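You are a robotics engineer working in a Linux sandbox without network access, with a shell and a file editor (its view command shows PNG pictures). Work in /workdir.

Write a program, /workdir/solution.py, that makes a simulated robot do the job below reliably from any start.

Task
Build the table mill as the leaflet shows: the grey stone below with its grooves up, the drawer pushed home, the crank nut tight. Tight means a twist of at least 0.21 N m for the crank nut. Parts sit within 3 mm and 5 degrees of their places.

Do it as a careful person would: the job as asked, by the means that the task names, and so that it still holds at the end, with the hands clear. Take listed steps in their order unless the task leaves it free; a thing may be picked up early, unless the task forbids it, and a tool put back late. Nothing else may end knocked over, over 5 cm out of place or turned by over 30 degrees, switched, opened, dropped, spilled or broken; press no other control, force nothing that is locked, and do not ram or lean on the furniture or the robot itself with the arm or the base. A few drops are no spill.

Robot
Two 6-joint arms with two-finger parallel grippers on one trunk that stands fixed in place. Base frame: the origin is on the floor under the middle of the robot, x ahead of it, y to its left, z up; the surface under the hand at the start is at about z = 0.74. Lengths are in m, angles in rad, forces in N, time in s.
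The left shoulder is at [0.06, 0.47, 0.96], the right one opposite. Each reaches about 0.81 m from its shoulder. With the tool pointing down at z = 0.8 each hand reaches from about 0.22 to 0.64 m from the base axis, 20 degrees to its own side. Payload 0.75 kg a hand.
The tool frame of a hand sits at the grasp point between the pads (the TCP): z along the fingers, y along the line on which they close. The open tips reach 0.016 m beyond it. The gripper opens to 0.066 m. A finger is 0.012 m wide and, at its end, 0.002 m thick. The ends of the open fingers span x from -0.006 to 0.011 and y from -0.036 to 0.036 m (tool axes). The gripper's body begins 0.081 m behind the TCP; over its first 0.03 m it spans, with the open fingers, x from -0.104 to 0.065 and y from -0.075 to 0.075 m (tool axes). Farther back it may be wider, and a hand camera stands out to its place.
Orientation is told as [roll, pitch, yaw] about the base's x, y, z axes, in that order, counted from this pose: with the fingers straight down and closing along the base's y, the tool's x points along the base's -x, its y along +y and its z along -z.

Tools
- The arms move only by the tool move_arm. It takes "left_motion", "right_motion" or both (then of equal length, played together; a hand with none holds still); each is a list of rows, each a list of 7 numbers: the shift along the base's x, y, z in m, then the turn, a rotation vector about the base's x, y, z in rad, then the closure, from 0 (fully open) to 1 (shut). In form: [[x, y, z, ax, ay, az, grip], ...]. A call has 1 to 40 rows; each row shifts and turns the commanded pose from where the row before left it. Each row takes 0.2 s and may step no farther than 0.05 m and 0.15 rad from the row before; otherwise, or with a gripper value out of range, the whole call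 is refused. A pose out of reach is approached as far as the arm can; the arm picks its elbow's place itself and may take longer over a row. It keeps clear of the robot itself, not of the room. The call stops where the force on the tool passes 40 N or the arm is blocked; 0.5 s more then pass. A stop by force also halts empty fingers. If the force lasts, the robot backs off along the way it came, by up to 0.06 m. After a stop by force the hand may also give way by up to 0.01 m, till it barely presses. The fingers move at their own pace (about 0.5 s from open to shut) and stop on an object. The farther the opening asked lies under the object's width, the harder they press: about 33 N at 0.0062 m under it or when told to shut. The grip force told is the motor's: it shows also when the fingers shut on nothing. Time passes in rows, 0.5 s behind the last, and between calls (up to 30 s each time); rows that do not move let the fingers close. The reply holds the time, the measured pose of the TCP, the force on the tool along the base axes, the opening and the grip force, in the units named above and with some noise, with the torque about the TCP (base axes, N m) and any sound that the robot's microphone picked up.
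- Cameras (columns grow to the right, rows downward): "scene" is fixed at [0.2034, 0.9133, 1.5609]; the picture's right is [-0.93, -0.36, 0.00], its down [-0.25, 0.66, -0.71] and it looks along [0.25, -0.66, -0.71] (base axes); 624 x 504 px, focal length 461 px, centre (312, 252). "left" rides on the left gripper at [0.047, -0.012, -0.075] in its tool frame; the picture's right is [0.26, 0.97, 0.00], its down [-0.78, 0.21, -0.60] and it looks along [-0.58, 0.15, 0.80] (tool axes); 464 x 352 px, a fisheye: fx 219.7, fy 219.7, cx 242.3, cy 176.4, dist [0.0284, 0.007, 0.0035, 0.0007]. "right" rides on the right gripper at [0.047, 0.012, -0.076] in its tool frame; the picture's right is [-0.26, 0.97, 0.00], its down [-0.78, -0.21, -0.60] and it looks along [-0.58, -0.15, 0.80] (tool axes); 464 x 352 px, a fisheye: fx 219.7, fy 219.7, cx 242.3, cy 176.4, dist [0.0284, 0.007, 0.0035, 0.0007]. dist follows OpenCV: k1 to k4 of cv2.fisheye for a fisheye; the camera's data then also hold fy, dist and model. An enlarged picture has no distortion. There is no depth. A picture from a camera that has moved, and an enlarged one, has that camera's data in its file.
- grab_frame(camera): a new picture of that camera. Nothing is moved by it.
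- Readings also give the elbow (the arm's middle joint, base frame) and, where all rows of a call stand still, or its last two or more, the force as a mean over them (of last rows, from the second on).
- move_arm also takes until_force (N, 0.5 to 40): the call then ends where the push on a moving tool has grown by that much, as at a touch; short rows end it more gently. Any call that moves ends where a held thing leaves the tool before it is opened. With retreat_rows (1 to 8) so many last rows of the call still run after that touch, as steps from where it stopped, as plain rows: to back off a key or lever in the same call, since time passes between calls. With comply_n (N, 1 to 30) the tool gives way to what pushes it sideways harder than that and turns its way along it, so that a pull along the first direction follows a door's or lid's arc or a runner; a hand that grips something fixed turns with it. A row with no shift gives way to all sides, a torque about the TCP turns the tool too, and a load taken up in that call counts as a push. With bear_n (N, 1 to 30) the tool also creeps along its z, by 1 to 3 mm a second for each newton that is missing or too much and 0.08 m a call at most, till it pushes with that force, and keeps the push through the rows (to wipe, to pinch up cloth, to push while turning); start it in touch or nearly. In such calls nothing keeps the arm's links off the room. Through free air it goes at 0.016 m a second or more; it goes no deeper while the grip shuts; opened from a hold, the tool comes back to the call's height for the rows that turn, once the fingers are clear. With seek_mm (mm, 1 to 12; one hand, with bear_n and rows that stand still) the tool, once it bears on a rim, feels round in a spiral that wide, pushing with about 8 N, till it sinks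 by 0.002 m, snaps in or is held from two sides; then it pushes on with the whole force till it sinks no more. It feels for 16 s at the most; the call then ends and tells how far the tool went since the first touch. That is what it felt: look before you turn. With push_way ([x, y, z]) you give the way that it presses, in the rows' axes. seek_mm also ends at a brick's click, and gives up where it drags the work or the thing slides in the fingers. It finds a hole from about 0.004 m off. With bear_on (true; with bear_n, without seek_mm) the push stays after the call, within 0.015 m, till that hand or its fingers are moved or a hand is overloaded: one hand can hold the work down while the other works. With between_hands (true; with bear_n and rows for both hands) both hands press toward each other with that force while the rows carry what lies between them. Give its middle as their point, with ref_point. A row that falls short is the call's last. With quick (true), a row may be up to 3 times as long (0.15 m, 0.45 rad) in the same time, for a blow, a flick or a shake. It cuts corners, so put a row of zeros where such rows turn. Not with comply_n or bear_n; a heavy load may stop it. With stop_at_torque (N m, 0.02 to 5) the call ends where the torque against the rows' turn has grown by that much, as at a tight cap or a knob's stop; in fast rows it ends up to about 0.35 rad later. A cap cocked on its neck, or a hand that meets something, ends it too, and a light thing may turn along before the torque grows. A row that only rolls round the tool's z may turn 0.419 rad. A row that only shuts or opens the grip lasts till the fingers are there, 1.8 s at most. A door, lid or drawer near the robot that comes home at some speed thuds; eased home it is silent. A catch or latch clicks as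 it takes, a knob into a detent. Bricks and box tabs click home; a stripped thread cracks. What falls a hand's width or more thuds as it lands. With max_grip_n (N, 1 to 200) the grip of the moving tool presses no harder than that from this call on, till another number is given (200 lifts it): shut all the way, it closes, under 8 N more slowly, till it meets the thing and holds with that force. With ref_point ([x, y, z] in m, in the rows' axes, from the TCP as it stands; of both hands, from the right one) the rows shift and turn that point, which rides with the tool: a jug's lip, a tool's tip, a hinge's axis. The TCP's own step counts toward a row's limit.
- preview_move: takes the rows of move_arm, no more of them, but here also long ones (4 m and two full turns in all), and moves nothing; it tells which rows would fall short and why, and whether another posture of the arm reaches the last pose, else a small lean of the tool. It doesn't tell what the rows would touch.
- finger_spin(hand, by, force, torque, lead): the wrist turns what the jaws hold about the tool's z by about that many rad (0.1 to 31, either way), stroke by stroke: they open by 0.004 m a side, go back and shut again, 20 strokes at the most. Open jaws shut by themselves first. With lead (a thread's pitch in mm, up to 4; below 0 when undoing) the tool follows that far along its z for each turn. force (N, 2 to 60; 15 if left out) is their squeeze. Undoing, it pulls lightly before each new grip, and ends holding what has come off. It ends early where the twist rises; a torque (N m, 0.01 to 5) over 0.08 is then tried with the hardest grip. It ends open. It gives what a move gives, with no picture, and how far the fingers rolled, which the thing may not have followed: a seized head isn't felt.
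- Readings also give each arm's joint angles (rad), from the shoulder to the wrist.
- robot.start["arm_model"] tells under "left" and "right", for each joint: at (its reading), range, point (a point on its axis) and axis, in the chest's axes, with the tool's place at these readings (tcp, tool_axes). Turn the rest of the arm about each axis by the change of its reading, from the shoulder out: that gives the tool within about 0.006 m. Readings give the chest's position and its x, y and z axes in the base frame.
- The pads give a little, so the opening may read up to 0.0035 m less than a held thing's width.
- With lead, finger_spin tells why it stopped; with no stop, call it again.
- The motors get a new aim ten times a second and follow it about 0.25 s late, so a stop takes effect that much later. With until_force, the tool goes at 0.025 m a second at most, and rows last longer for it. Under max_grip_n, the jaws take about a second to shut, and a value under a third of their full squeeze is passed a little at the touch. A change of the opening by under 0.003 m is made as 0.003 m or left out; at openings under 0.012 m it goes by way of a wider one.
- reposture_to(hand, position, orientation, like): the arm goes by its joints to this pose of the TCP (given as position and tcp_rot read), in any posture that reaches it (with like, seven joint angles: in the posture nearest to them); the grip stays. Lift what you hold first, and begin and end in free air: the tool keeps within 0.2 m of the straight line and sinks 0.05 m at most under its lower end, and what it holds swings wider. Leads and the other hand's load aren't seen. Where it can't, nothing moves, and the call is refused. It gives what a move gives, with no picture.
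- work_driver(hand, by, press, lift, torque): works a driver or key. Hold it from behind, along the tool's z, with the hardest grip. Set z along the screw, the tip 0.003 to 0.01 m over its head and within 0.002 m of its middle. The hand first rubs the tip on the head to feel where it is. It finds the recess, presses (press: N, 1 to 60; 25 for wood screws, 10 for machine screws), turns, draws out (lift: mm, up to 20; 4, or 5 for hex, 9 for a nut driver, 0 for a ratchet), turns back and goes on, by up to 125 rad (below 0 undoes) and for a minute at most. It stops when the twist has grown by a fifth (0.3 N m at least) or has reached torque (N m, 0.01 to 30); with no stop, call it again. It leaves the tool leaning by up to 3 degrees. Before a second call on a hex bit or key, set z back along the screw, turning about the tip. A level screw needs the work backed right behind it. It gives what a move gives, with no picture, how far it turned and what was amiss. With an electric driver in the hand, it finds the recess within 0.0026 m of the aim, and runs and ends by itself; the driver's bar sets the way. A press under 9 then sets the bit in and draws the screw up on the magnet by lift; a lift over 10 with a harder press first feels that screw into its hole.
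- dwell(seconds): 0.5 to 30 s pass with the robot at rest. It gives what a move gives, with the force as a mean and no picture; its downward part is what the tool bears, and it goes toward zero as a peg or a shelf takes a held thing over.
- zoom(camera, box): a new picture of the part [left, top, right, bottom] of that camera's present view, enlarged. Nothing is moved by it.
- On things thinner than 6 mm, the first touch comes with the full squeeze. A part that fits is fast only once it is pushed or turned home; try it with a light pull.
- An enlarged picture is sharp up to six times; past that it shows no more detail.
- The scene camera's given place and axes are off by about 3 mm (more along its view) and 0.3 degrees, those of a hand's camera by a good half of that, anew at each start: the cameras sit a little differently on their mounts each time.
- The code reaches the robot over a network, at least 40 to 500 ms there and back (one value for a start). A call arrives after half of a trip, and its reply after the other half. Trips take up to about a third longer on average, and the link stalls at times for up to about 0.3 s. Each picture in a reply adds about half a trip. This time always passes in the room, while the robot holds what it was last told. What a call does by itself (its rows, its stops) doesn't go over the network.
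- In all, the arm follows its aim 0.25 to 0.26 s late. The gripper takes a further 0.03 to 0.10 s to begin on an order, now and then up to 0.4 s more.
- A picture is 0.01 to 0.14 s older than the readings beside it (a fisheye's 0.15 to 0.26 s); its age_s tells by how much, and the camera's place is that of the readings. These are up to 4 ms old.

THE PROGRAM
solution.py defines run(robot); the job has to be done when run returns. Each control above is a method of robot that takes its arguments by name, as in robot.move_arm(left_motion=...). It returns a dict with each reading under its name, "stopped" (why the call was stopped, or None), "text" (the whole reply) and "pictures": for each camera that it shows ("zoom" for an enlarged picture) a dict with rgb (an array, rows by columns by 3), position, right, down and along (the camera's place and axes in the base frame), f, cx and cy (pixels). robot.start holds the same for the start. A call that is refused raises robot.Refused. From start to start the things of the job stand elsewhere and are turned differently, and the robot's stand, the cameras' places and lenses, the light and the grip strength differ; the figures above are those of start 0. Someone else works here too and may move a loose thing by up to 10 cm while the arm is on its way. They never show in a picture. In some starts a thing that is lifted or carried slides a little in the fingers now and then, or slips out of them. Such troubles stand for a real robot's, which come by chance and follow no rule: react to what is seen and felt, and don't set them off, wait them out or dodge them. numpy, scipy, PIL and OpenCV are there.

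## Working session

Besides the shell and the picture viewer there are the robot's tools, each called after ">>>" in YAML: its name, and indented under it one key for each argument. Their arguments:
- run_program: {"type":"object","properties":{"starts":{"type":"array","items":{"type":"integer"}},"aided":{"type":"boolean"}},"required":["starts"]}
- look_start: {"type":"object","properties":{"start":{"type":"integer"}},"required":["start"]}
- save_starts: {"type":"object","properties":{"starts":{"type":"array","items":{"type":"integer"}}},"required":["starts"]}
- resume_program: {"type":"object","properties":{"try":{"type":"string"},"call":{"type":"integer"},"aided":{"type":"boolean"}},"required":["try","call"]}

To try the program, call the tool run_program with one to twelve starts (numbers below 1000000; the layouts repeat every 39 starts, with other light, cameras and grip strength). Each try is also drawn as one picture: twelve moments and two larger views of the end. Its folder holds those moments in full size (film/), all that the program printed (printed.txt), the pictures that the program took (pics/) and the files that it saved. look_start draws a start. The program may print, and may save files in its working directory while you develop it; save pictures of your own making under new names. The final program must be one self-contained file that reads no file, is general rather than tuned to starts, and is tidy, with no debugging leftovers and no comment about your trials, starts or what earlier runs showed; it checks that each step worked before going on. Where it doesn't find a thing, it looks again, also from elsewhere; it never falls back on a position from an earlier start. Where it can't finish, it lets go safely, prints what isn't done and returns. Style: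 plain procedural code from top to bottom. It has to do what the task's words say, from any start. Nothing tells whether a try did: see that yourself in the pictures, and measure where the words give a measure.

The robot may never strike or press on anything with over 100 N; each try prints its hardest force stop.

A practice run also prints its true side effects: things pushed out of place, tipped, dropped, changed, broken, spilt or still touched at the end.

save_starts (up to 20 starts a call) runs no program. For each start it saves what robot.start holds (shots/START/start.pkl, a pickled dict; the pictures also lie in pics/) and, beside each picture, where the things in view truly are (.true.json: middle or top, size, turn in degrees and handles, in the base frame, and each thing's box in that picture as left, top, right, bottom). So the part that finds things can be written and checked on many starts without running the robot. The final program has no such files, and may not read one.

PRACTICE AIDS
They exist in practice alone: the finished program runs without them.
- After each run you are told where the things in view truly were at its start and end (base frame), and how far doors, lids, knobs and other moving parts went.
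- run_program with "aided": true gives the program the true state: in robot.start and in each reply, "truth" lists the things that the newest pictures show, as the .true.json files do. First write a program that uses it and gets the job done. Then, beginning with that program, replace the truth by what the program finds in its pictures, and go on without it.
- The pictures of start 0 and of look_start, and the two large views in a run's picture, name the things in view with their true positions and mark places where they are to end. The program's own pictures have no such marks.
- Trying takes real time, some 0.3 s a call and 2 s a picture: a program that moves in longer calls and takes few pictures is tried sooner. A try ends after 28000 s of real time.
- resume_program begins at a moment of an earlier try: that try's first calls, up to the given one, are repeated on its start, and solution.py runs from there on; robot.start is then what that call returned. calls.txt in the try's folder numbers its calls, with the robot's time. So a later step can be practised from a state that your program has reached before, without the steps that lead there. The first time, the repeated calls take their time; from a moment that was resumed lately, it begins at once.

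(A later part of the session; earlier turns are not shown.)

```bash
cd /workdir && cat src/10_geom.py src/20_models.py
```

```text
import cv2
import numpy as np
from scipy.spatial import ConvexHull, cKDTree
from scipy.spatial.transform import Rotation

MM = 0.001
DEG = np.pi / 180
UP = np.array([0.0, 0.0, 1.0])


# ---------------------------------------------------------------- poses (4 x 4 matrices)

def rot(vector):
    return cv2.Rodrigues(np.asarray(vector, float))[0]


def rotvec(R):
    return Rotation.from_matrix(R).as_rotvec()


def rot_x(a):
    return rot([a, 0, 0])


def rot_y(a):
    return rot([0, a, 0])


def rot_z(a):
    return rot([0, 0, a])


def pose(p=(0, 0, 0), R=np.eye(3)):
    T = np.eye(4)
    T[:3, :3] = R
    T[:3, 3] = p
    return T


def inv(T):
    return pose(-T[:3, :3].T @ T[:3, 3], T[:3, :3].T)


def apply(T, points):
    return np.asarray(points) @ T[:3, :3].T + T[:3, 3]


def shifted(T, shift):
    T = T.copy()
    T[..., :3, 3] += shift
    return T


def twist(d, centre):
    """The motion that shifts by d[:3] and turns by d[3:] about centre."""
    R = rot(d[3:])
    return pose(centre + d[:3] - R @ centre, R)


def difference(A, B):
    """Shift and turn that take pose B to pose A."""
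    return np.r_[A[:3, 3] - B[:3, 3], rotvec(A[:3, :3] @ B[:3, :3].T)]


def norm(v):
    return np.linalg.norm(v, axis=-1)


def unit(v):
    return v / np.maximum(norm(v), 1e-12)[..., None]


def wrap(a, period=2 * np.pi):
    return (a + period / 2) % period - period / 2


def heading(v):
    return np.arctan2(v[1], v[0])


def lean(T):
    return np.arccos(np.clip(T[2, 2], -1, 1))


def turn_between(a, b):
    """The shortest turn that takes direction a to direction b."""
    axis = np.cross(a, b)
    return rot(unit(axis) * np.arctan2(norm(axis), a @ b))


# ---------------------------------------------------------------- solids (given in mm)

def skin(rings, paint, closed=False):
    """A solid from rings of points, each anticlockwise seen from above, listed from the bottom up."""
    rings = np.array(rings, float)
    m, n = rings.shape[:2]
    paints = [paint] * m if isinstance(paint, str) else paint
    i = np.arange(n)
    faces, colours = [], []
    for k in range(m if closed else m - 1):
        a, b = k * n + i, k * n + (i + 1) % n
        c, d = (k + 1) % m * n + (i + 1) % n, (k + 1) % m * n + i
        faces += [np.c_[a, b, c], np.c_[a, c, d]]
        colours += [paints[k]] * 2 * n
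    points = rings.reshape(-1, 3)
    if not closed:
        points = np.r_[points, [rings[0].mean(0), rings[-1].mean(0)]]
        top = (m - 1) * n
        faces += [np.c_[(i + 1) % n, i, i * 0 + m * n], np.c_[top + i, top + (i + 1) % n, i * 0 + m * n + 1]]
        colours += [paints[0]] * n + [paints[-1]] * n
    return points, np.concatenate(faces), colours


def lathe(profile, paint, n=24, at=(0, 0), hollow=False):
    """A turned solid from (radius, z) pairs; with few sides the radius is that of the flats."""
    a = (np.arange(n) + 0.5) * 2 * np.pi / n
    k = 1 / np.cos(np.pi / n) ** (1 if n <= 8 else 0.67)
    return skin([np.c_[at[0] + k * r * np.cos(a), at[1] + k * r * np.sin(a), a * 0 + z] for r, z in profile],
                paint, hollow)


def prism(outline, z0, z1, paint):
    return skin([[(x, y, z) for x, y in outline] for z in (z0, z1)], paint)


def rectangle(x0, x1, y0, y1, z, inset=0):
    return [(x0 + inset, y0 + inset, z), (x1 - inset, y0 + inset, z), (x1 - inset, y1 - inset, z),
            (x0 + inset, y1 - inset, z)]


def box(x0, x1, y0, y1, z0, z1, paint, bevel=0):
    rings = [rectangle(x0, x1, y0, y1, z0), rectangle(x0, x1, y0, y1, z1 - bevel)]
    return skin(rings + ([rectangle(x0, x1, y0, y1, z1, bevel)] if bevel else []), paint)


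def hole(x, y, z, r):
    """A hole is drawn as a dark spot."""
    return lathe([(r, z - 0.5), (r, z + 0.02)], 'dark', 16, (x, y))


def placed(solid, R=np.eye(3), shift=(0, 0, 0)):
    faces = solid[1] if np.linalg.det(R) > 0 else solid[1][:, ::-1]
    return solid[0] @ R.T + shift, faces, solid[2]


def mesh(*solids, grain=4):
    """Joins solids and lists their edges with the faces on both sides. grain: how finely it is felt over."""
    first = np.cumsum([0] + [len(s[0]) for s in solids])
    V = np.concatenate([s[0] for s in solids]) * MM
    F = np.concatenate([s[1] + k for s, k in zip(solids, first)])
    paint = np.concatenate([s[2] for s in solids])
    area = np.cross(V[F[:, 1]] - V[F[:, 0]], V[F[:, 2]] - V[F[:, 0]]) / 2
    N = unit(area)
    ends = np.sort(F[:, [0, 1, 1, 2, 2, 0]].reshape(-1, 2), axis=1)
    order = np.lexsort(ends.T)
    sides = (order // 3).reshape(-1, 2)
    bend = (N[sides[:, 0]] * N[sides[:, 1]]).sum(1)
    drawn = (bend < np.cos(24 * DEG)) | (paint[sides[:, 0]] != paint[sides[:, 1]])
    keep = drawn | (bend < 0.9999)
    centre = (V.min(0) + V.max(0)) / 2
    return dict(V=V, F=F, N=N, area=norm(area), paint=paint, E=ends[order[::2]][keep], sides=sides[keep],
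                drawn=drawn[keep], centre=centre, half=V.max(0) - centre, radius=norm(V - centre).max(),
                mass_centre=np.average(V[F].mean(1), 0, norm(area)), grain=grain * MM)


def dots(m, spacing):
    """Points spread evenly over a mesh."""
    if spacing not in m:
        rng = np.random.default_rng(0)
        faces = rng.choice(len(m['F']), int(4 * m['area'].sum() / spacing ** 2), p=m['area'] / m['area'].sum())
        inner = (m['V'][m['F'][faces]] * rng.dirichlet([1, 1, 1], len(faces))[..., None]).sum(1)
        rims = [np.linspace(a, b, int(norm(b - a) / spacing) + 2) for a, b in m['V'][m['E'][m['drawn']]]]
        points = np.concatenate(rims + [inner])
        m[spacing] = points[np.unique(np.round(points / spacing) @ [1, 1e3, 1e6], return_index=True)[1]]
    return m[spacing]


# ---------------------------------------------------------------- the kit

TABLE_TOP = 0.740
MAT_TOP = 0.752
QUARTERS = [rot_z(k * np.pi / 2) for k in range(4)]
HALF_TURN = QUARTERS[2]
LEG_HOLES = [(68, -68), (68, 68), (-68, -68), (-68, 68)]
STUD = (0, -140)


def nut_solid():
    a = np.arange(36) * np.pi / 18
    lobes = 13.9 + 1.15 * np.cos(6 * a)
    rings = [(8.8, 0), (8.8, 6.7), (lobes, 6.7), (lobes, 17.8), (4.6, 17.8), (4.6, 0)]
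    return skin([np.c_[r * np.cos(a), r * np.sin(a), a * 0 + z] for r, z in rings], 'brass', True)


def frame_solids():
    half = [box(-80, 80, 57, 79, 0, 12, 'maple'), box(26, 38, -57, 57, 0, 12, 'maple'),
            box(-26, 26, 26, 38, 0, 12, 'maple'), hole(68, 68, 12, 6), hole(-68, 68, 12, 6)]
    return half + [placed(s, HALF_TURN) for s in half]


MESH = dict(
    base=mesh(box(-85, 85, -85, 85, 44, 60, 'oak'), box(-85, 85, -174.5, 85, 0, 8, 'oak'),
              box(-83, 83, 27.7, 83, 8, 44, 'oak'), box(-83, 83, -83, -27.7, 8, 44, 'oak'),
              box(-31.7, 31.7, -171.3, -85, 8, 60, 'oak'), box(-155, -85, -40, 40, 0, 8, 'oak'),
              box(-154, -85, 27.5, 37, 8, 15.3, 'walnut', 3), box(-154, -85, -37, -27.5, 8, 15.3, 'walnut', 3),
              *[hole(x, y, 60, 5.5) for x, y in LEG_HOLES],
              *[placed(box(64, 76, -18, 18, 60, 68, 'walnut', 3), R) for R in QUARTERS],
              lathe([(13.5, 60), (13.5, 65), (11.4, 68), (7, 68), (5.3, 66), (5.3, 60)], 'brass', hollow=True),
              lathe([(14, 60), (14, 66)], 'brass', at=STUD), lathe([(4, 66), (4, 97), (2.8, 98)], 'steel', 16, STUD)),
    mat=mesh(box(-245, 105, -515, 425, -12, 0, 'mat')),
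    rack=mesh(box(-17, 17, -92, 92, 0, 14, 'walnut')),
    block=mesh(box(-17, 17, -17, 17, 0, 24.6, 'oak')),
    drawer=mesh(skin([rectangle(-25.2, 38.8, -26, 26, z, inset) for z, inset in ((0, 0), (32, 0), (32, 4), (3, 4))],
                     'maple'),
                placed(lathe([(3.5, 25), (6, 37), (5, 39.2)], 'brass', 16), rot_y(-np.pi / 2), (0, 0, 16.5))),
    bed=mesh(lathe([(50, 0), (50, 9), (50, 17.4), (50, 24), (14.2, 24), (14.2, 0)],
                   ['grey', 'iron'] + ['grey'] * 4, 40, hollow=True)),
    spindle=mesh(lathe([(3.5, 0), (5, 2), (5, 62), (3.5, 64)], 'steel', 16)),
    rynd=mesh(lathe([(24, 0), (24, 2), (16, 2), (16, 11), (13.5, 14), (5.5, 14), (5.5, 0)], 'iron', hollow=True)),
    runner=mesh(lathe([(50, 0), (50, 11.2), (50, 21.6), (50, 30), (16.5, 30), (16.5, 0)],
                      ['cream', 'iron'] + ['cream'] * 4, 40, hollow=True)),
    case=mesh(lathe([(63, 0), (63, 74), (26, 74), (26, 64), (56, 64), (56, 0)], 'maple', 8, hollow=True),
              *[lathe([(63.8, z), (63.8, z + 5.5), (62, z + 5.5), (62, z)], 'brass', 8, hollow=True)
                for z in (14.5, 52.5)]),
    damsel=mesh(lathe([(9.4, 0), (9.4, 12), (6.8, 16), (6.8, 28.4), (8.9, 30), (8.9, 53), (7, 55)], 'brass', 16)),
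    leg=mesh(lathe([(3, 0), (5, 3), (5, 14.5), (8.9, 14.5), (8.9, 24), (8.3, 26), (8.3, 104), (8.9, 106),
                    (8.9, 115.5), (5, 115.5), (5, 127), (3, 130)], 'walnut', 16)),
    frame=mesh(*frame_solids()),
    hopper=mesh(lathe([(22, 0), (22, 14), (32, 14), (32, 18), (29, 18), (48, 56), (48, 72), (44, 72), (44, 56),
                       (20, 14), (20, 0)], 'walnut', 4, hollow=True)),
    lid=mesh(box(-49, 49, -49, 49, 7.5, 11.6, 'maple'), box(-40, 40, -40, 40, 0, 7.5, 'maple'),
             lathe([(8.9, 11.6), (8.9, 28), (6, 31)], 'walnut', 16)),
    crank=mesh(lathe([(13, 0), (13, 14), (4.6, 14), (4.6, 0)], 'iron', hollow=True),
               box(10, 59, -6.6, 6.6, 0.5, 8, 'iron'),
               prism([(-10, 7.5), (-37.6, 18.4), (-43.6, 0), (-37.6, -18.4), (-10, -7.5)], 0.5, 13.7, 'iron'),
               lathe([(7.8, 8), (7.8, 43), (5.3, 46)], 'red', 16, (53, 0))),
    nut=mesh(nut_solid()))

# In how many turns about its upright axis a part looks the same; ROUND stands for any.
ROUND = 24
FOLD = dict(drawer=1, bed=ROUND, spindle=ROUND, rynd=ROUND, runner=ROUND, case=8, damsel=ROUND, leg=ROUND, frame=2,
            hopper=4, lid=4, crank=1, nut=6)

# Where the fingers may pinch a part: the middle, the heading of the closing line in degrees (None: upright), the
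# width, how far the tips reach past the middle, and a cost for the less firm holds.
PINCHES = dict(
    drawer=[((x, 0, 25), 90, 52, 6, 0.1) for x in (-14, 7, 28)]
    + [((x, y, 26), 90, 4, 6, 0.3) for x in (-5, 18) for y in (-24, 24)]
    + [((x, 0, 28), 0, 4, 5, 0.5) for x in (-23.2, 36.8)],
    bed=[((0, 32, 22), 90, 39, 11, 0)],
    spindle=[((0, 0, z), 90, 10, 7, cost) for z, cost in ((54, 0), (44, 0.2))],
    rynd=[((0, 0, 10), 90, 32, 4.5, 0)],
    runner=[((0, 33, 28), 90, 36, 9, 0)],
    case=[((0, 44.5, 71), 90, 38, 10, 0)],
    damsel=[((0, 0, z), 90, 18, 7, cost) for z, cost in ((47, 0), (38, 0.3), (7, 0.5))],
    leg=[((0, 0, z), 90, 17, 9, 0) for z in (35, 50, 65, 80, 95)],
    frame=[((x, 68, 7), 90, 22, 5, abs(x) / 100) for x in (-52, 0, 52)]
    + [((32, y, 7), 0, 12, 5, abs(y) / 150) for y in (-44, 0, 44)] + [((0, 32, 7), 90, 12, 5, 0)],
    hopper=[((x, 46, 65), 90, 4, 6, abs(x) / 50) for x in (-20, 0, 20)] + [((0, 0, 6), 90, 44, 6, 0.3)],
    lid=[((0, 0, 22), a, 18, 6, 0) for a in range(0, 90, 15)],
    crank=[((0, 0, 9), a, 26, 6, 0) for a in (60, 75, 90, 105, 120)] + [((-33, 0, 8), 90, 33, 5, 1.5)]
    + [((24, 0, 5), 90, 13, 3, 1.0)] + [((53, 0, 30), a, 16, 8, 1 + 2 * np.sin(a * DEG)) for a in range(0, 180, 15)],
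    nut=[((0, 0, 13), 90, 26, 5, 0)])


# ---------------------------------------------------------------- the robot's shape

def finger_meshes(side):
    """A finger's end, whose edges are known exactly, and the rest of it."""
    flip = np.diag([1, side, 1])
    joint = rectangle(-17.6, 16.8, 4.4, 21.8, -28)
    end = mesh(placed(skin([joint, rectangle(-1.6, 8.5, -0.1, 1, 16)], 'hand'), flip), grain=2)
    lengthwise = (end['V'][end['E']][:, :, 2] > -20 * MM).any(1)
    end.update({key: end[key][lengthwise] for key in ('E', 'sides', 'drawn')})
    rest = [rectangle(-22, 22, 6, 27, -85), rectangle(-28, 29, 6, 27, -56), rectangle(-24, 29, 5, 27, -43), joint]
    return end, mesh(placed(skin(rest, 'hand'), flip), grain=6)


FINGER = {side: finger_meshes(side) for side in (1, -1)}
PALM = mesh(box(-24, 22, -76, 76, -112, -81, 'hand'), box(-28, 28, -25, 25, -215, -112, 'hand'),
            box(-105, -24, -23, 23, -122, -81, 'hand'), grain=10)
CAMERA_MOUNT = mesh(box(22, 65, -24, 24, -88, -70, 'hand'), grain=7)
LINK = mesh(lathe([(34, -25), (34, 300)], 'hand', 8), grain=20)
PEDESTAL = mesh(lathe([(105, -220), (105, -60), (60, -60), (60, 40)], 'hand', 8), grain=20)
```

```bash
cd /workdir && cat src/40_arm.py src/50_look.py
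```

```text
# ---------------------------------------------------------------- the arms

UPPER_ARM, FOREARM, HAND_LENGTH, ELBOW_BEND = 0.3058, 0.3000, 0.1997, 0.1960
FULL_OPENING = 0.066
TOOL_DOWN = np.diag([-1.0, 1.0, -1.0])
OTHER = dict(left='right', right='left')
FRICTION = np.array([3.8, 11.0, 5.0, 2.5, 1.8, 3.0]) * 1e-3    # how far a joint trails its aim, rad
STIFFNESS = np.array([45, 130, 170, 35, 80, 12])               # N m / rad
SPRING = 450                                                   # of the tool, up and down, N / m
PACE = 0.005                                                   # a row's step near things, m

# What separates the true tool from its reading: six joint offsets, a shift of the arm, a shift of the tool, and a
# remainder (shift, turn) that holds only near the present posture.
ERROR_SPREAD = np.r_[0.010, 0.015, 0.015, [0.04] * 3, [0.008] * 3, [0.002] * 3, [0.0009] * 3, [0.003] * 3]

ARM = {}       # hand -> what is known of that arm
PLACE = {}     # name of a thing -> its pose
RIG = {}       # the robot, and the scene camera's picture


class Setback(Exception):
    """A step did not go as meant, and has to be planned anew."""


def chain(hand, q):
    """The tool's pose, and the joints' places and axes, at joint angles q."""
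    shoulder = ARM[hand]['shoulder']
    waist = rot_z(q[0])
    elbow = shoulder + waist @ rot_y(q[1] + ELBOW_BEND)[:, 2] * UPPER_ARM
    forearm = waist @ rot_y(q[1] + q[2])
    wrist = elbow + forearm[:, 2] * FOREARM
    rolled = forearm @ rot_z(q[3])
    R = rolled @ rot_y(q[4]) @ rot_z(q[5])
    return (pose(wrist + R[:, 2] * HAND_LENGTH, R), np.array([shoulder, shoulder, elbow, wrist, wrist, wrist]),
            np.array([UP, waist[:, 1], waist[:, 1], forearm[:, 2], rolled[:, 1], R[:, 2]]))


def solve(hand, p, R):
    """Joint angles for (arrays of) tool positions and orientations; out of reach, the arm is stretched."""
    w = p - R[..., 2] * HAND_LENGTH - ARM[hand]['shoulder']
    waist = np.arctan2(w[..., 1], w[..., 0])
    elbow = np.arccos(np.clip(((w * w).sum(-1) - UPPER_ARM ** 2 - FOREARM ** 2) / (2 * UPPER_ARM * FOREARM), -1, 1))
    upper = (np.arctan2(np.hypot(w[..., 0], w[..., 1]), w[..., 2])
             - np.arctan2(FOREARM * np.sin(elbow), UPPER_ARM + FOREARM * np.cos(elbow)))
    c, s = np.cos(waist)[..., None], np.sin(waist)[..., None]
    out, y = c * R[..., 0, :] + s * R[..., 1, :], c * R[..., 1, :] - s * R[..., 0, :]
    c, s = np.cos(upper + elbow)[..., None], np.sin(upper + elbow)[..., None]
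    x, z = c * out - s * R[..., 2, :], s * out + c * R[..., 2, :]
    return np.stack([waist, upper - ELBOW_BEND, elbow + ELBOW_BEND, np.arctan2(y[..., 2], x[..., 2]),
                     np.arccos(np.clip(z[..., 2], -1, 1)), np.arctan2(z[..., 1], -z[..., 0])], -1)


def jacobian(hand, q, point):
    _, places, axes = chain(hand, q)
    return np.c_[np.cross(axes, point - places), axes].T


def tool_pose(hand, q=None):
    """Where the tool truly is when the joints read q."""
    error = ARM[hand]['error']
    T = chain(hand, (ARM[hand]['q'] if q is None else q) + error[:6])[0]
    return pose(T[:3, 3] + error[6:9] + T[:3, :3] @ error[9:12] + error[12:15], rot(error[15:]) @ T[:3, :3])


def joints_for(hand, T):
    """What the joints read when the tool is truly at T (one pose or an array of them)."""
    error = ARM[hand]['error']
    R = rot(-error[15:]) @ T[..., :3, :3]
    return solve(hand, T[..., :3, 3] - error[6:9] - R @ error[9:12] - error[12:15], R) - error[:6]


def hand_bodies(T, width, camera=True):
    fingers = [(m, T @ pose([0, side * width / 2, 0])) for side in (1, -1) for m in FINGER[side]]
    return fingers + [(PALM, T)] + [(CAMERA_MOUNT, T)] * camera


def link_bodies(hand, q):
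    shoulder, _, elbow, wrist = chain(hand, q + ARM[hand]['error'][:6])[1][:4] + ARM[hand]['error'][6:9]
    return [(LINK, pose(a, turn_between(UP, unit(b - a)))) for a, b in ((shoulder, elbow), (elbow, wrist))]


def arm_bodies(hand, q=None):
    q = ARM[hand]['q'] if q is None else q
    return hand_bodies(tool_pose(hand, q), ARM[hand]['width']) + link_bodies(hand, q)


def carry_along(hand):
    if ARM[hand]['held']:
        PLACE[ARM[hand]['held']] = tool_pose(hand) @ ARM[hand]['in_hand']


def take_reading(hand, T):
    """Notes the tool's read pose. The error's remainder fades with the way that the arm has gone."""
    arm = ARM[hand]
    q = solve(hand, T[:3, 3], T[:3, :3])
    way = norm(q - arm['q'])
    keep = np.r_[np.ones(12), np.full(6, np.exp(-way / 0.7 - min(10 * way, 0.06)))]
    arm['error'] = arm['error'] * keep
    arm['doubt'] = arm['doubt'] * np.outer(keep, keep) + np.diag((1 - keep ** 2) * ERROR_SPREAD ** 2)
    arm['q'] = q
    carry_along(hand)


def read_pose(reply, hand):
    turn = Rotation.from_euler('xyz', reply[hand + '_tcp_rot']).as_matrix()
    return pose(reply[hand + '_position'], turn @ TOOL_DOWN)


def note(reply):
    for hand, arm in ARM.items():
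        take_reading(hand, read_pose(reply, hand))
        arm['width'] = reply[hand + '_width']
        force = reply.get(hand + '_mean force', reply[hand + '_wrist_force'])
        arm['wrench'] = np.r_[force, reply[hand + '_ft_torque']]


def connect(robot):
    RIG.update(robot=robot, scene=picture(robot.start['pictures']['scene']))
    for hand in OTHER:
        T = read_pose(robot.start, hand)
        lens = picture(robot.start['pictures'][hand])
        ARM[hand] = dict(shoulder=np.add(robot.start['chest position'], robot.start['arm_model'][hand]['point'][1]),
                         error=np.zeros(18), doubt=np.diag(ERROR_SPREAD ** 2), slack=np.zeros(6), grip=0.0, held=None,
                         lens=lens, told_mount=inv(T) @ lens['T'], mount=inv(T) @ lens['T'])
        ARM[hand]['q'] = ARM[hand]['aim'] = solve(hand, T[:3, 3], T[:3, :3])
    note(robot.start)


# ---------------------------------------------------------------- moving

def stretch(hand, a, b):
    """About how far any point of the hand goes between two postures."""
    way = difference(chain(hand, a)[0], chain(hand, b)[0])
    return max(norm(way[:3]) + 0.12 * norm(way[3:]), 0.12 * np.abs(a - b).max())


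def send(hand, aims, rest=0, **options):
    """Leads the motors' aim through these joint angles. Returns why the arm stopped early, if it did."""
    arm = ARM[hand]
    before = chain(hand, arm['aim'])[0]
    rows = []
    for aim in aims:
        T = chain(hand, aim)[0]
        step = difference(T, before)
        count = int(max(norm(step[:3]) / 0.049, norm(step[3:]) / 0.148)) + 1
        rows += [[*(step / count).tolist(), arm['grip']]] * count
        before, arm['aim'] = T, aim
    rows += [[0, 0, 0, 0, 0, 0, arm['grip']]] * rest
    for first in range(0, len(rows), 40):
        reply = RIG['robot'].move_arm(**{hand + '_motion': rows[first:first + 40]}, **options)
        note(reply)
        if reply['stopped']:
            arm.update(aim=arm['q'], slack=np.zeros(6))
            return reply['stopped']
    return None


def halt_if(hand, stopped):
    if stopped:
        raise Setback(f'the {hand} arm stopped: {stopped}')


def follow(hand, path, rest=0, **options):
    """Takes the joints through the path, allowing for their friction."""
    arm = ARM[hand]
    at, aim, aims = arm['q'], arm['aim'], []
    for q in path:
        step = q - at
        slack = np.clip(arm['slack'] + step * FRICTION / 0.0005, -FRICTION, FRICTION)
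        aim = aim + step + slack - arm['slack']
        aims.append(aim)
        at, arm['slack'] = q, slack
    halt_if(hand, send(hand, aims, rest, **options))


def set_opening(hand, width):
    ARM[hand]['grip'] = float(np.clip(1 - width / FULL_OPENING, 0, 1))
    send(hand, [], 1)


def relax(hand, force=(0, 0, 0)):
    """Shifts the motors' aim until the tool, where it stands, presses with no more than this force."""
    arm = ARM[hand]
    for _ in range(2):
        J = jacobian(hand, arm['q'], chain(hand, arm['q'])[0][:3, 3])
        send(hand, [arm['aim'] + 0.75 * J.T @ (arm['wrench'] + np.r_[force, 0, 0, 0]) / STIFFNESS], 2)
    arm['slack'] = np.zeros(6)


def miss(hand, T, point=(0, 0, 0)):
    """Shift of a point of the tool, and turn, that are left to reach T."""
    return difference(T @ pose(point), tool_pose(hand) @ pose(point))


def nudge(hand, T, point=(0, 0, 0), askew=0.022):
    """One short move that takes a point of the tool to where it is at T. The arm makes small turns inexactly, so
    unless the tool is more askew than that, the aim is only shifted, by what does best against the friction."""
    arm, left = ARM[hand], miss(hand, T, point)
    q, aim, slack = arm['q'], arm['aim'], arm['slack']
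    if norm(left[3:]) > askew:
        follow(hand, np.linspace(q, joints_for(hand, T), int(norm(left[:3]) / PACE) + 2)[1:], 1)
        return
    aimed = chain(hand, aim)[0]
    effect = jacobian(hand, q, apply(chain(hand, q)[0], point))
    cause = np.linalg.inv(jacobian(hand, aim, aimed[:3, 3]))[:, :3]
    rng = np.random.default_rng(0)
    bands = FRICTION * rng.uniform(0.8, 1.3, (24, 6))
    slacks = bands * np.clip(1.1 * slack / FRICTION + 0.2 * rng.normal(size=(24, 6)), -1, 1)
    shift = left[:3]
    for spread in (6, 3, 1.5, 0.7, 0.3):
        shifts = shift + spread * MM * np.r_[np.zeros((1, 3)), rng.normal(size=(200, 3))]
        leads = slacks + (shifts @ cause.T)[:, None]
        misses = ((leads - np.clip(leads, -bands, bands)) @ effect.T - left) * [1, 1, 0.5, 0.02, 0.02, 0.02]
        shift = shifts[(misses ** 2).sum((1, 2)).argmin()]
    shares = np.linspace(0, 1, int(norm(left[:3]) / PACE) + 2)[1:, None]
    halt_if(hand, send(hand, [solve(hand, p, aimed[:3, :3]) for p in aimed[:3, 3] + shares * shift], 1))
    moved, asked = arm['q'] - q, arm['aim'] - aim
    arm['slack'] = np.where((moved * asked > 0) & (np.abs(moved) > 0.005), np.sign(moved) * FRICTION,
                            np.clip(slack + asked - moved, -FRICTION, FRICTION))


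def settle(hand, T, within=1.0 * MM, point=(0, 0, 0), tries=6, askew=0.022):
    """Brings the tool to T, so that this point of it is right to within that much sideways."""
    for _ in range(tries):
        left = miss(hand, T, point)
        if norm(left[3:]) < askew and norm(left[:3] * [1, 1, 0.4]) < within:
            return
        nudge(hand, T, point, askew)


def slide(hand, T, stride=0.012, push=4.0, point=(0, 0, 0), askew=0.035):
    """Moves a point of the tool straight to where it is at T, stride by stride, unless something holds it back with
    about that force. Returns how much of the way is left."""
    way = miss(hand, T, point)[:3]
    length, direction = norm(way), unit(way)
    done, behind = 0.0, 0.0
    for _ in range(int(length / stride) + 14):
        goal = min(done + stride, length)
        nudge(hand, shifted(T, (goal - length) * direction), point, askew)
        before, done = done, length - miss(hand, T, point)[:3] @ direction
        behind = behind + goal - done if done - before < 0.6 * (goal - before) else 0.0
        if done > length - 1.2 * MM or behind * SPRING > push:
            break
    return length - done


# ---------------------------------------------------------------- looking

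FIXTURES = ('base', 'mat', 'rack', 'block')


def kind(name):
    return name.rstrip('1234')


def bodies_of(names):
    return [(MESH[kind(name)], PLACE[name]) for name in names]


def all_but(*names):
    return bodies_of(name for name in PLACE if name not in names)


def middle(name):
    return apply(PLACE[name], MESH[kind(name)]['centre'])


def robot_in_view(camera):
    """The robot's bodies that can hide something from that camera."""
    found = [(PEDESTAL, pose(arm['shoulder'])) for arm in ARM.values()]
    for hand, arm in ARM.items():
        found += hand_bodies(tool_pose(hand), arm['width'], False) if hand == camera else arm_bodies(hand)
    return found


def lens_of(camera):
    """A stand-in for the picture that the camera would take now."""
    if camera == 'scene':
        return RIG['scene']
    return dict(ARM[camera]['lens'], T=tool_pose(camera) @ ARM[camera]['mount'])


def snap(camera, target=None, radius=0.0):
    """A new picture, enlarged round the target if one is given. None if the target is out of view."""
    if target is None:
        pic = picture(RIG['robot'].grab_frame(camera=camera)['pictures'][camera])
    else:
        lens = lens_of(camera)
        size = np.array(lens['valid'].shape[::-1])
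        u = project(lens, target)
        if not pixel(lens, lens['valid'], u):
            return None
        half = np.maximum(radius / norm(target - lens['T'][:3, 3]) * lens['f'] * size / size[1], size / 12)
        frame = np.r_[np.maximum(u - half, 0), np.minimum(u + half, size)]
        pic = picture(RIG['robot'].zoom(camera=camera, box=frame.tolist())['pictures']['zoom'])
    if camera != 'scene':
        take_reading(camera, pic['T'] @ inv(ARM[camera]['told_mount']))
    pic.update(T=lens_of(camera)['T'], camera=camera, robot=robot_in_view(camera))
    return pic


def calibrate(pic, unsure=()):
    """Finds from the things at rest where a hand's camera truly was, and so the errors of its arm."""
    hand, arm = pic['camera'], ARM[pic['camera']]
    unsure = [name for name in PLACE if name in unsure or any(name == a['held'] for a in ARM.values())]
    T = tool_pose(hand)
    at = T[:3, 3]
    J = np.c_[jacobian(hand, arm['q'] + arm['error'][:6], at - arm['error'][6:9]), np.eye(6, 3),
              np.r_[T[:3, :3], np.zeros((3, 3))], np.eye(6)]
    C = J @ arm['doubt'] @ J.T
    prior = np.linalg.cholesky(C)
    fit = align([pic], all_but(*unsure), bodies_of(unsure), at, prior, enough=0.42)
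    if fit['score'] < 0.25 or fit['support'] < 20:
        return False
    gain, info = arm['doubt'] @ J.T, fit['info'] / 3
    arm['error'] = arm['error'] - gain @ np.linalg.solve(C, prior @ fit['z'])
    arm['doubt'] = arm['doubt'] - gain @ np.linalg.solve(np.eye(6) + info @ C, info) @ gain.T
    arm['doubt'] = (arm['doubt'] + arm['doubt'].T) / 2
    carry_along(hand)
    pic.update(T=lens_of(hand)['T'], robot=robot_in_view(hand))
    return True


def calibrate_mount(hand, shots):
    """Finds from the fingertips how the camera sits on the hand. shots: pairs of picture and opening."""
    mount = ARM[hand]['mount']
    for width in sorted({round(w, 3) for _, w in shots}, reverse=True):
        pics = [dict(pic, T=mount, robot=[]) for pic, w in shots if round(w, 3) == width]
        tips = hand_bodies(np.eye(4), width)[0:4:2]
        fit = align(pics, tips, [], mount[:3, 3], spread_of(1.8 * MM, 0.003))
        if fit['score'] > 0.3:
            mount = inv(fit['motion']) @ mount
    ARM[hand]['mount'] = mount


def share_seen(camera, name):
    """How much of the thing nothing hides from that camera."""
    lens = lens_of(camera)
    points = apply(PLACE[name], dots(MESH[kind(name)], 6 * MM))
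    covered = hidden(lens['T'][:3, 3], points, all_but(name) + robot_in_view(camera))
    return np.mean(~covered * pixel(lens, lens['valid'], project(lens, points)))


def views(name, hand, cameras=()):
    """Pictures of a thing from the hand at work and, enlarged, from those other cameras that see it."""
    pics = []
    for camera in (hand, *cameras):
        if camera == hand:
            pic = snap(hand)
        elif share_seen(camera, name) > 0.15:
            pic = snap(camera, middle(name), MESH[kind(name)]['radius'] + 0.045)
        else:
            continue
        if pic is not None and (camera == 'scene' or calibrate(pic, [name]) or camera == hand):
            pics.append(pic)
    return pics


def measure(name, pics, prior, centre=None, enough=0.5):
    """Fits a thing to the pictures, and notes its new pose if it agrees with them."""
    centre = middle(name) if centre is None else centre
    fit = align(pics, bodies_of([name]), all_but(name), centre, prior, enough=enough)
    if fit['score'] < 0.3 or fit['count'] < 15:
        return False
    PLACE[name] = fit['motion'] @ PLACE[name]
    for hand, arm in ARM.items():
        if arm['held'] == name:
            arm['in_hand'] = inv(tool_pose(hand)) @ PLACE[name]
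    return True
```

```bash
cd /workdir && cat src/60_plan.py
```

```text
# ---------------------------------------------------------------- room and reach

LEAST = np.array([-2.2, -1.2, 0.50, -2.6, 0.15, -2.95])
MOST = np.array([2.2, 1.19, 2.85, 2.6, 2.12, 2.95])
EASE = np.array([0.2, 0.1, 0.15, 0.3, 0.12, 0.15])      # how far from its limits a joint is at ease
BACK_OFF = 0.045


def tree(m):
    if 'tree' not in m:
        m['tree'] = cKDTree(dots(m, 0.375 * m['grain']))
    return m['tree']


def gap(moving, fixed, most=0.012, floor=False):
    """The least distance, up to most, between two lists of bodies, and with floor also to the table and mat."""
    points = [apply(T, dots(m, m['grain'])) for m, T in moving]
    sizes = [np.full(len(p), 0.4 * m['grain'] - 0.5 * MM) for p, (m, _) in zip(points, moving)]
    centres = np.array([apply(T, m['centre']) for m, T in moving])
    radii = np.array([m['radius'] for m, _ in moving])
    if floor:
        for p, size in zip(points, sizes):
            if p[:, 2].min() < MAT_TOP + most + size[0]:
                under = np.hypot(p[:, 2] - MAT_TOP, norm(beyond_mat(p)))
                most = min(most, np.minimum(under, p[:, 2] - TABLE_TOP).min() - size[0])
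    for m, T in fixed:
        near = np.nonzero(norm(centres - apply(T, m['centre'])) < radii + m['radius'] + most)[0]
        if len(near) and most > 0:
            p = (np.concatenate([points[i] for i in near]) - T[:3, 3]) @ T[:3, :3]
            size = np.concatenate([sizes[i] for i in near])
            close = (np.abs(p - m['centre']) - m['half']).max(1) < most + size
            if close.any():
                distance = tree(m).query(p[close], distance_upper_bound=most + size[close].max())[0]
                most = min(most, (distance - size[close]).min())
    return most


def fixed_bodies(*but):
    return all_but('mat', *but) + [(PEDESTAL, pose(arm['shoulder'])) for arm in ARM.values()]


def strain(hand, T):
    """How awkward it is for the arm to hold each pose; infinite where it can't."""
    q = joints_for(hand, T)
    room = np.minimum(q - LEAST, MOST - q)
    cost = 5 * np.exp(-np.abs(room) / EASE).sum(-1) + 0.1 * q[..., 3] ** 2 + 0.02 * q[..., 5] ** 2
    return np.where((room > 0).all(-1), cost, np.inf)


def cheapest(costs, check, tries):
    """The option with the least sum of its cost and of what check(index) adds, which is dear to ask.
    check returns a cost and a result; so does this."""
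    best = np.inf, None
    for i in np.argsort(costs, axis=None)[:tries]:
        if costs.flat[i] >= best[0] - 0.15:
            break
        more, result = check(*np.unravel_index(i, costs.shape))
        if costs.flat[i] + more < best[0]:
            best = costs.flat[i] + more, result
    return best


def tightness(distance):
    return 6 * np.exp(-distance / (2.5 * MM)) if distance > 1.2 * MM else np.inf


# ---------------------------------------------------------------- grasps

def twins(name):
    """The turns that leave a part looking the same."""
    fold = FOLD[kind(name)]
    return np.array([pose(R=rot_z(2 * np.pi * k / fold)) for k in range(fold)])


def jaw_range(points, side, half):
    """How far in and out one finger can go from this half opening, and how far up it it first touches."""
    x, y, up = points[:, 0] / MM, side * points[:, 1] / MM, 16 - points[:, 2] / MM
    on = (up > 0) & (up < 97) & (x > np.maximum(-1.6 - 0.365 * up, -28)) & (x < np.minimum(8.5 + 0.22 * up, 29))
    inner, outer = y[on] - np.minimum(0.1 * up[on], 6), y[on] - np.minimum(1 + 0.47 * up[on], 27)
    within = outer < half
    if not within.any():
        return np.inf, 0, 0
    first = np.where(within, inner, -np.inf).argmax()
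    return inner[first], outer[~within].min(initial=33), up[on][first]


def grasps(name):
    """The ways to hold a part: the tool's pose in the part's frame, the width, the opening, and a cost."""
    m = MESH[kind(name)]
    if 'grasps' in m:
        return m['grasps']
    found = []
    for centre, heading_, width, depth, cost in PINCHES[kind(name)]:
        centre = np.array(centre) * MM
        points = tree(m).data[norm(tree(m).data - centre) < 0.105]
        y = rot_z(heading_ * DEG)[:, 0]
        for angle in np.arange(-180, 180, 7.5) * DEG:
            for closing in (y, -y):
                z = rot(y * angle) @ -UP
                G = pose(centre, np.c_[np.cross(closing, z), closing, z]) @ pose([-2.5 * MM, 0, (depth - 16) * MM])
                local = apply(inv(G), points)
                (a, a_out, a_up), (b, b_out, b_up) = [jaw_range(local, side, width / 2 + 3) for side in (1, -1)]
                spare = min(a_out - a, b_out - b)
                if abs(a + b - width) > 3.5 or max(a_up, b_up) > 26 or spare < 3.5:
                    continue
                G = G @ pose([0, (a - b) / 2 * MM, 0])
                opening = (a + b + 2 * min(0.55 * spare if spare < 12 else spare, 7)) * MM
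                if gap(hand_bodies(G, opening)[4:], [(m, np.eye(4))]) > 4 * MM:
                    found.append((G, (a + b) * MM, opening, cost + 4 * np.exp(-spare / 3)))
    m['grasps'] = dict(zip(('G', 'width', 'opening', 'cost'), map(np.array, zip(*found))))
    return m['grasps']


def tilt_cost(name, T):
    heavy = kind(name) in ('bed', 'runner', 'case')
    return (3.0 if heavy else 1.0) * np.arccos(np.clip(-T[..., 2, 2], -1, 1)) ** 2


def over_floor(T):
    """Whether the hand, roughly, stays over the table at each pose."""
    corners = np.array([(x, y, z) for x, z in ((3, 16), (65, -70), (-105, -81), (0, -81)) for y in (-1, 1)]) * MM
    corners[:, 1] *= np.repeat([2, 24, 23, 76], 2)
    return (T[..., 2, :3] @ corners.T).min(-1) + T[..., 2, 3] > TABLE_TOP + 1 * MM


def hold_costs(hand, name, T, rise):
    """The cost of holding the part with the tool at each pose, and that much higher."""
    cost = np.maximum(strain(hand, T), strain(hand, shifted(T, rise * UP))) + tilt_cost(name, T)
    return np.where(over_floor(T), cost, np.inf)


def way_out(hand, T, opening, part, others):
    """The best way for the open hand to leave T or come to it: a cost for its narrowness, and the shift."""
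    fore = link_bodies(hand, joints_for(hand, T))[1:]
    here = gap(hand_bodies(T, opening) + fore, others, floor=True)
    best = np.inf, None
    for away in (unit(UP - T[:3, 2]), UP, -T[:3, 2]):
        cost = tightness(here) + 0.3 * strain(hand, shifted(T, away * BACK_OFF))
        least, near = here, 2.5 * MM
        for share in (0.15, 0.4, 0.7, 1):
            if cost < best[0] - 0.2:
                bodies = hand_bodies(shifted(T, away * share * BACK_OFF), opening)
                least, near = gap(bodies, others, least, True), gap(bodies, [part], near)
                cost = (tightness(least) + tightness(near + 1 * MM) - tightness(3.5 * MM)
                        + 0.3 * strain(hand, shifted(T, away * BACK_OFF)))
        if cost < best[0] - 0.2 and gap(bodies, [part]) > 5 * MM:
            best = cost, away * BACK_OFF
    return best


def plan_setting(hand, name, in_hand, width, seats, rise):
    """How the hand, holding the part so, can lower it from that high onto one of the seats, and leave."""
    T = seats @ inv(in_hand)
    others = fixed_bodies(name)

    def check(k):
        part = MESH[kind(name)], seats[k]
        for spare in (0.011, 0.007, 0.004):
            opening = np.clip(width + spare, 0.0125, FULL_OPENING)
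            if gap(hand_bodies(T[k], opening)[:4], others, 3 * MM) == 3 * MM:
                break
        cost, away = way_out(hand, T[k], opening, part, others)
        if cost < np.inf:
            cost += tightness(min(gap(hand_bodies(shifted(T[k], share * rise * UP), width), others)
                                  for share in (0.3, 0.65, 1))) / 2
        return cost, dict(seat=seats[k], opening=opening, away=away)

    return cheapest(hold_costs(hand, name, T, rise), check, 8)


def finishing(name, seats, rise):
    """For each hand and grasp, the cost of setting the part on a seat: a lower bound, and a way to ask exactly."""
    g = grasps(name)
    bound = {hand: hold_costs(hand, name, seats[:, None] @ g['G'], rise).min(0) + g['cost'] for hand in ARM}
    known = {}

    def exactly(hand, i):
        if (hand, i) not in known:
            known[hand, i] = plan_setting(hand, name, inv(g['G'][i]), g['width'][i], seats, rise)[0] + g['cost'][i]
        return known[hand, i]

    return bound, exactly


def plan_taking(hand, name, i, at, others):
    """How the hand can take the part, which lies at that pose, with grasp i."""
    g = grasps(name)
    T = at @ twins(name) @ g['G'][i]

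    def check(k):
        cost, away = way_out(hand, T[k], g['opening'][i], (MESH[kind(name)], at), others)
        return cost, dict(hand=hand, G=inv(at) @ T[k], width=g['width'][i], opening=g['opening'][i], away=away)

    return cheapest(hold_costs(hand, name, T, 0.04), check, 10)


def taking_bounds(hand, name, at):
    """Lower bounds of plan_taking's cost for poses of the part (first axes) and grasps (last axis)."""
    T = at[..., None, None, :, :] @ (twins(name)[:, None] @ grasps(name)['G'])
    return hold_costs(hand, name, T, 0.04).min(-2)


def plan_direct(name, at, finish, tries=60):
    """The best way to take the part so that the same hand can set it in its place."""
    bound, exactly = finish
    hands, others = list(ARM), fixed_bodies(name)
    costs = np.array([taking_bounds(hand, name, at) + bound[hand] for hand in hands])

    def check(h, i):
        cost, taking = plan_taking(hands[h], name, i, at, others)
        return cost + (exactly(hands[h], i) if taking else 0) - costs[h, i], taking

    return cheapest(costs, check, tries)


def plan_handover(giver, name, in_hand, width, finish):
    """Where in the air the other hand can take the part over so that it can then set it in its place."""
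    bound, exactly = finish
    taker, g, m = OTHER[giver], grasps(name), MESH[kind(name)]
    useful = [i for i in np.argsort(bound[taker])[:70] if bound[taker][i] < bound[taker].min() + 3]
    if not useful:
        return np.inf, None
    side, opening = 1 if giver == 'left' else -1, min(width + 0.012, FULL_OPENING)
    tools = np.array([pose([x, side * y, z], rot_z(side * az * DEG) @ rot_y(-tilt * DEG) @ TOOL_DOWN @ rot_z(roll * DEG))
                      for x, y, z in ((0.30, 0.04, 1.0), (0.36, 0.06, 1.04)) for az in (-110, -85, -60, -35)
                      for tilt in (15, 40, 65) for roll in range(0, 360, 45)])
    giving = strain(giver, tools) + 0.5 * np.array([lean(T @ in_hand) for T in tools]) ** 2
    holds = (twins(name)[::2 if FOLD[kind(name)] == ROUND else 1, None] @ g['G'][useful]).reshape(-1, 4, 4)
    which = np.tile(useful, len(holds) // len(useful))
    own = hand_bodies(inv(in_hand), opening)
    backs = np.array([[0, 0, -20], [0, 0, -95], [-75, 0, -100], [0, 60, -95], [0, -60, -95]]) * MM
    apart = norm((holds[:, None, :3, :3] @ backs[..., None])[..., None, :, 0] + holds[:, None, None, :3, 3]
                 - apply(inv(in_hand), backs)).min((1, 2))
    crowding = np.where(apart > 0.04, 8 * np.exp(-apart / 0.04), np.inf)
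    costs = giving[:, None] + strain(taker, (tools @ in_hand)[:, None] @ holds) + bound[taker][which] + crowding
    others, between = fixed_bodies(name), {}

    def check(t, k):
        i, at = which[k], tools[t] @ in_hand
        if k not in between:
            between[k] = min(gap(hand_bodies(holds[k] @ pose([0, 0, -back]), g['opening'][i]), own, 0.04)
                             for back in (0, 0.02))
        if between[k] < 0.012 or exactly(taker, i) == np.inf:
            return np.inf, None
        T = at @ holds[k]
        first = hand_bodies(tools[t], opening) + link_bodies(giver, joints_for(giver, tools[t]))[1:]
        second = hand_bodies(T, g['opening'][i]) + link_bodies(taker, joints_for(taker, T))[1:]
        if gap(first + second + [(m, at)], others, 0.04, True) < 0.035:
            return np.inf, None
        coming, away = way_out(taker, T, g['opening'][i], (m, at), first)
        leaving, back = way_out(giver, tools[t], opening, (m, at), second)
        cost = coming + leaving + exactly(taker, i) - bound[taker][i] + 8 * np.exp(-between[k] / 0.012)
        return cost, dict(tool=tools[t], opening=opening, away=back,
                          taking=dict(hand=taker, G=holds[k], width=g['width'][i], opening=g['opening'][i], away=away))

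    costs[costs > np.partition(costs, 2, axis=0)[2]] = np.inf
    return cheapest(costs, check, 300)


def plan_staging(hand, name, in_hand, width, finish):
    """Where on the mat the hand can put the part down so that it can be taken anew and set in its place."""
    m = MESH[kind(name)]
    spots = grid(apply(PLACE['mat'], [-0.07, -0.1, 0]), 0.42, 0.03)
    reach = norm(m['V'][:, :2] - m['mass_centre'][:2]).max()
    rim = np.array([R[:, 0] for R in QUARTERS]) * reach * 0.8
    spots = spots[norm(beyond_mat(spots[:, None] + rim)).max(1) == 0]
    others = fixed_bodies(name)
    taken = cKDTree(np.concatenate([apply(T, dots(body, 8 * MM)) for body, T in others])[:, :2])
    room = taken.query(spots[:, :2])[0] - reach
    spots, room = spots[room > 0.005], room[room > 0.005]
    if kind(name) in ('leg', 'spindle') or not len(spots):
        return np.inf, None
    seats = np.array([laid(m, rot_z(yaw * DEG), spots) for yaw in range(0, 360, 30)])
    setting = hold_costs(hand, name, seats @ inv(in_hand), 0.04) + 3 * np.exp(-room / 0.015)
    best = np.argsort(setting, axis=0)[:2]
    seats = np.take_along_axis(seats, best[..., None, None], 0).reshape(-1, 4, 4)
    setting = np.take_along_axis(setting, best, 0).ravel()
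    bounds = np.array([min((taking_bounds(h, name, seat) + finish[0][h]).min() for h in ARM) if cost < 8 else np.inf
                       for seat, cost in zip(seats, setting)])

    def check(k):
        cost, plan = plan_setting(hand, name, in_hand, width, seats[k:k + 1], 0.04)
        if plan:
            cost += plan_direct(name, seats[k], finish, 20)[0] - bounds[k]
        return cost - hold_costs(hand, name, seats[k] @ inv(in_hand), 0.04), plan

    return cheapest(setting + bounds, check, 6)


def plan_passing(hand, name, in_hand, width, finish):
    """The better of handing the part over and of putting it down for a new grasp."""
    cost, plan = plan_handover(hand, name, in_hand, width, finish)
    if cost > 8:
        staged, staging = plan_staging(hand, name, in_hand, width, finish)
        if staged < cost:
            return staged, staging
    return cost, plan


def plan_fetching(name, seats, rise):
    """How to take the part from where it lies: for one hand's work if that is easy enough, else to pass it on."""
    finish = finishing(name, seats, rise)
    best = plan_direct(name, PLACE[name], finish)
    if best[0] < 9:
        return best
    hands, others, g = list(ARM), fixed_bodies(name), grasps(name)
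    costs = np.array([taking_bounds(hand, name, PLACE[name]) + g['cost'] for hand in hands])
    costs += 0.8 * np.random.default_rng(0).random(costs.shape)
    asked = 0
    for h, i in zip(*np.unravel_index(np.argsort(costs, axis=None)[:80], costs.shape)):
        if costs[h, i] + 4 > best[0] or asked >= (5 if best[1] else 12):
            break
        cost, taking = plan_taking(hands[h], name, i, PLACE[name], others)
        if cost + 4 < best[0]:
            cost += g['cost'][i] + plan_passing(hands[h], name, inv(taking['G']), taking['width'], finish)[0] + 1
            asked += 1
            if cost < best[0]:
                best = cost, taking
    return best


# ---------------------------------------------------------------- ways through the air

def load_bodies(hand, q):
    """What of the arm can run into things, with the part that it holds."""
    arm = ARM[hand]
    T = tool_pose(hand, q)
    held = [(MESH[kind(arm['held'])], T @ arm['in_hand'])] if arm['held'] else []
    return hand_bodies(T, arm['width']) + link_bodies(hand, q)[1:] + held


def plan_way(hand, goal):
    """Postures through which the arm gets to the goal clear of everything."""
    start = ARM[hand]['q']
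    others = fixed_bodies(ARM[hand]['held']) + arm_bodies(OTHER[hand])
    ends = [(q, gap(load_bodies(hand, q), others, 0.03, True)) for q in (start, goal)]

    def clear(a, b):
        shares = np.linspace(0, 1, int(stretch(hand, a, b) / 0.015) + 2)[1:]
        for share in np.random.default_rng(0).permutation(shares):
            q = a + share * (b - a)
            need = min(0.028, *[0.8 * room - 1 * MM + 0.25 * stretch(hand, q, end) for end, room in ends])
            if need > 0 and gap(load_bodies(hand, q), others, need, True) < need:
                return False
        return True

    def drawn_back(q, up, back):
        T = chain(hand, q)[0]
        for pull in np.arange(back, back + 0.2, 0.02):
            drawn = solve(hand, T[:3, 3] + up * UP - pull * rot_z(q[0])[:, 0], T[:3, :3])
            if drawn[2] > min(q[2], 0.7):
                break
        return np.clip(drawn, np.minimum(LEAST, q), np.maximum(MOST, q))

    if clear(start, goal):
        return [goal]
    shifts = [(up, back) for up in (0, 0.03, 0.07, 0.12, 0.18, 0.25) for back in (0, 0.06, 0.14)]
    rng = np.random.default_rng(0)
    for attempt in range(3):
        sides = []
        for end in (start, goal):
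            vias = [drawn_back(end, *s) + attempt * rng.normal(size=6) * [0.15, 0.05, 0.05, 0.1, 0.1, 0.2]
                    for s in shifts]
            sides.append([q for q in vias if q[2] > 0.4 and clear(end, q)])
        pairs = sorted(((a, b) for a in sides[0] for b in sides[1]),
                       key=lambda p: stretch(hand, start, p[0]) + stretch(hand, *p) + stretch(hand, p[1], goal))
        for a, b in pairs:
            if clear(a, b):
                return [a, b, goal]
    raise Setback(f'no clear way for the {hand} arm')


def posed_bodies(hand, poses, width):
    """The bodies of the hand and forearm at each of the poses."""
    return [body for T in poses for body in hand_bodies(T, width) + link_bodies(hand, joints_for(hand, T))]


def plan_lookout(hand, points, busy, sight):
    """A pose, well clear of the busy bodies, from which the hand's camera sees the points from across that sight."""
    target, arm = points.mean(0), ARM[hand]
    turns = np.array([rot_z(az * DEG) @ rot_y(-tilt * DEG) @ TOOL_DOWN @ rot_z(roll * DEG) for az in range(-150, 151, 15)
                      for tilt in (0, 15, 30, 50) for roll in (0, 90, 180, 270)])
    looks = turns @ [-0.68, 0, 0.73]
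    distances = np.array([0.22, 0.28, 0.35, 0.45])[:, None]
    T = np.tile(np.eye(4), (len(distances), len(turns), 1, 1))
    T[..., :3, :3] = turns
    T[..., :3, 3] = target - distances[..., None] * looks - turns @ arm['mount'][:3, 3]
    costs = (strain(hand, T) + 5 * distances + 2 * (looks @ sight) ** 2 + 4 * (looks[:, 2] + 0.45) ** 2
             + 0.3 * norm(joints_for(hand, T) - arm['q']))
    costs[T[..., 2, 3] < MAT_TOP + 0.09] = np.inf
    others = fixed_bodies() + busy

    def check(d, k):
        bodies = posed_bodies(hand, [T[d, k]], FULL_OPENING)
        if gap(bodies[:6] + bodies[7:], others, 0.05, True) < 0.05:
            return np.inf, None
        unseen = hidden(apply(T[d, k], arm['mount'][:3, 3]), points, others).mean()
        return 4 * unseen + hidden(RIG['scene']['T'][:3, 3], points, bodies).mean(), T[d, k]

    return cheapest(costs, check, 150)[1]
```

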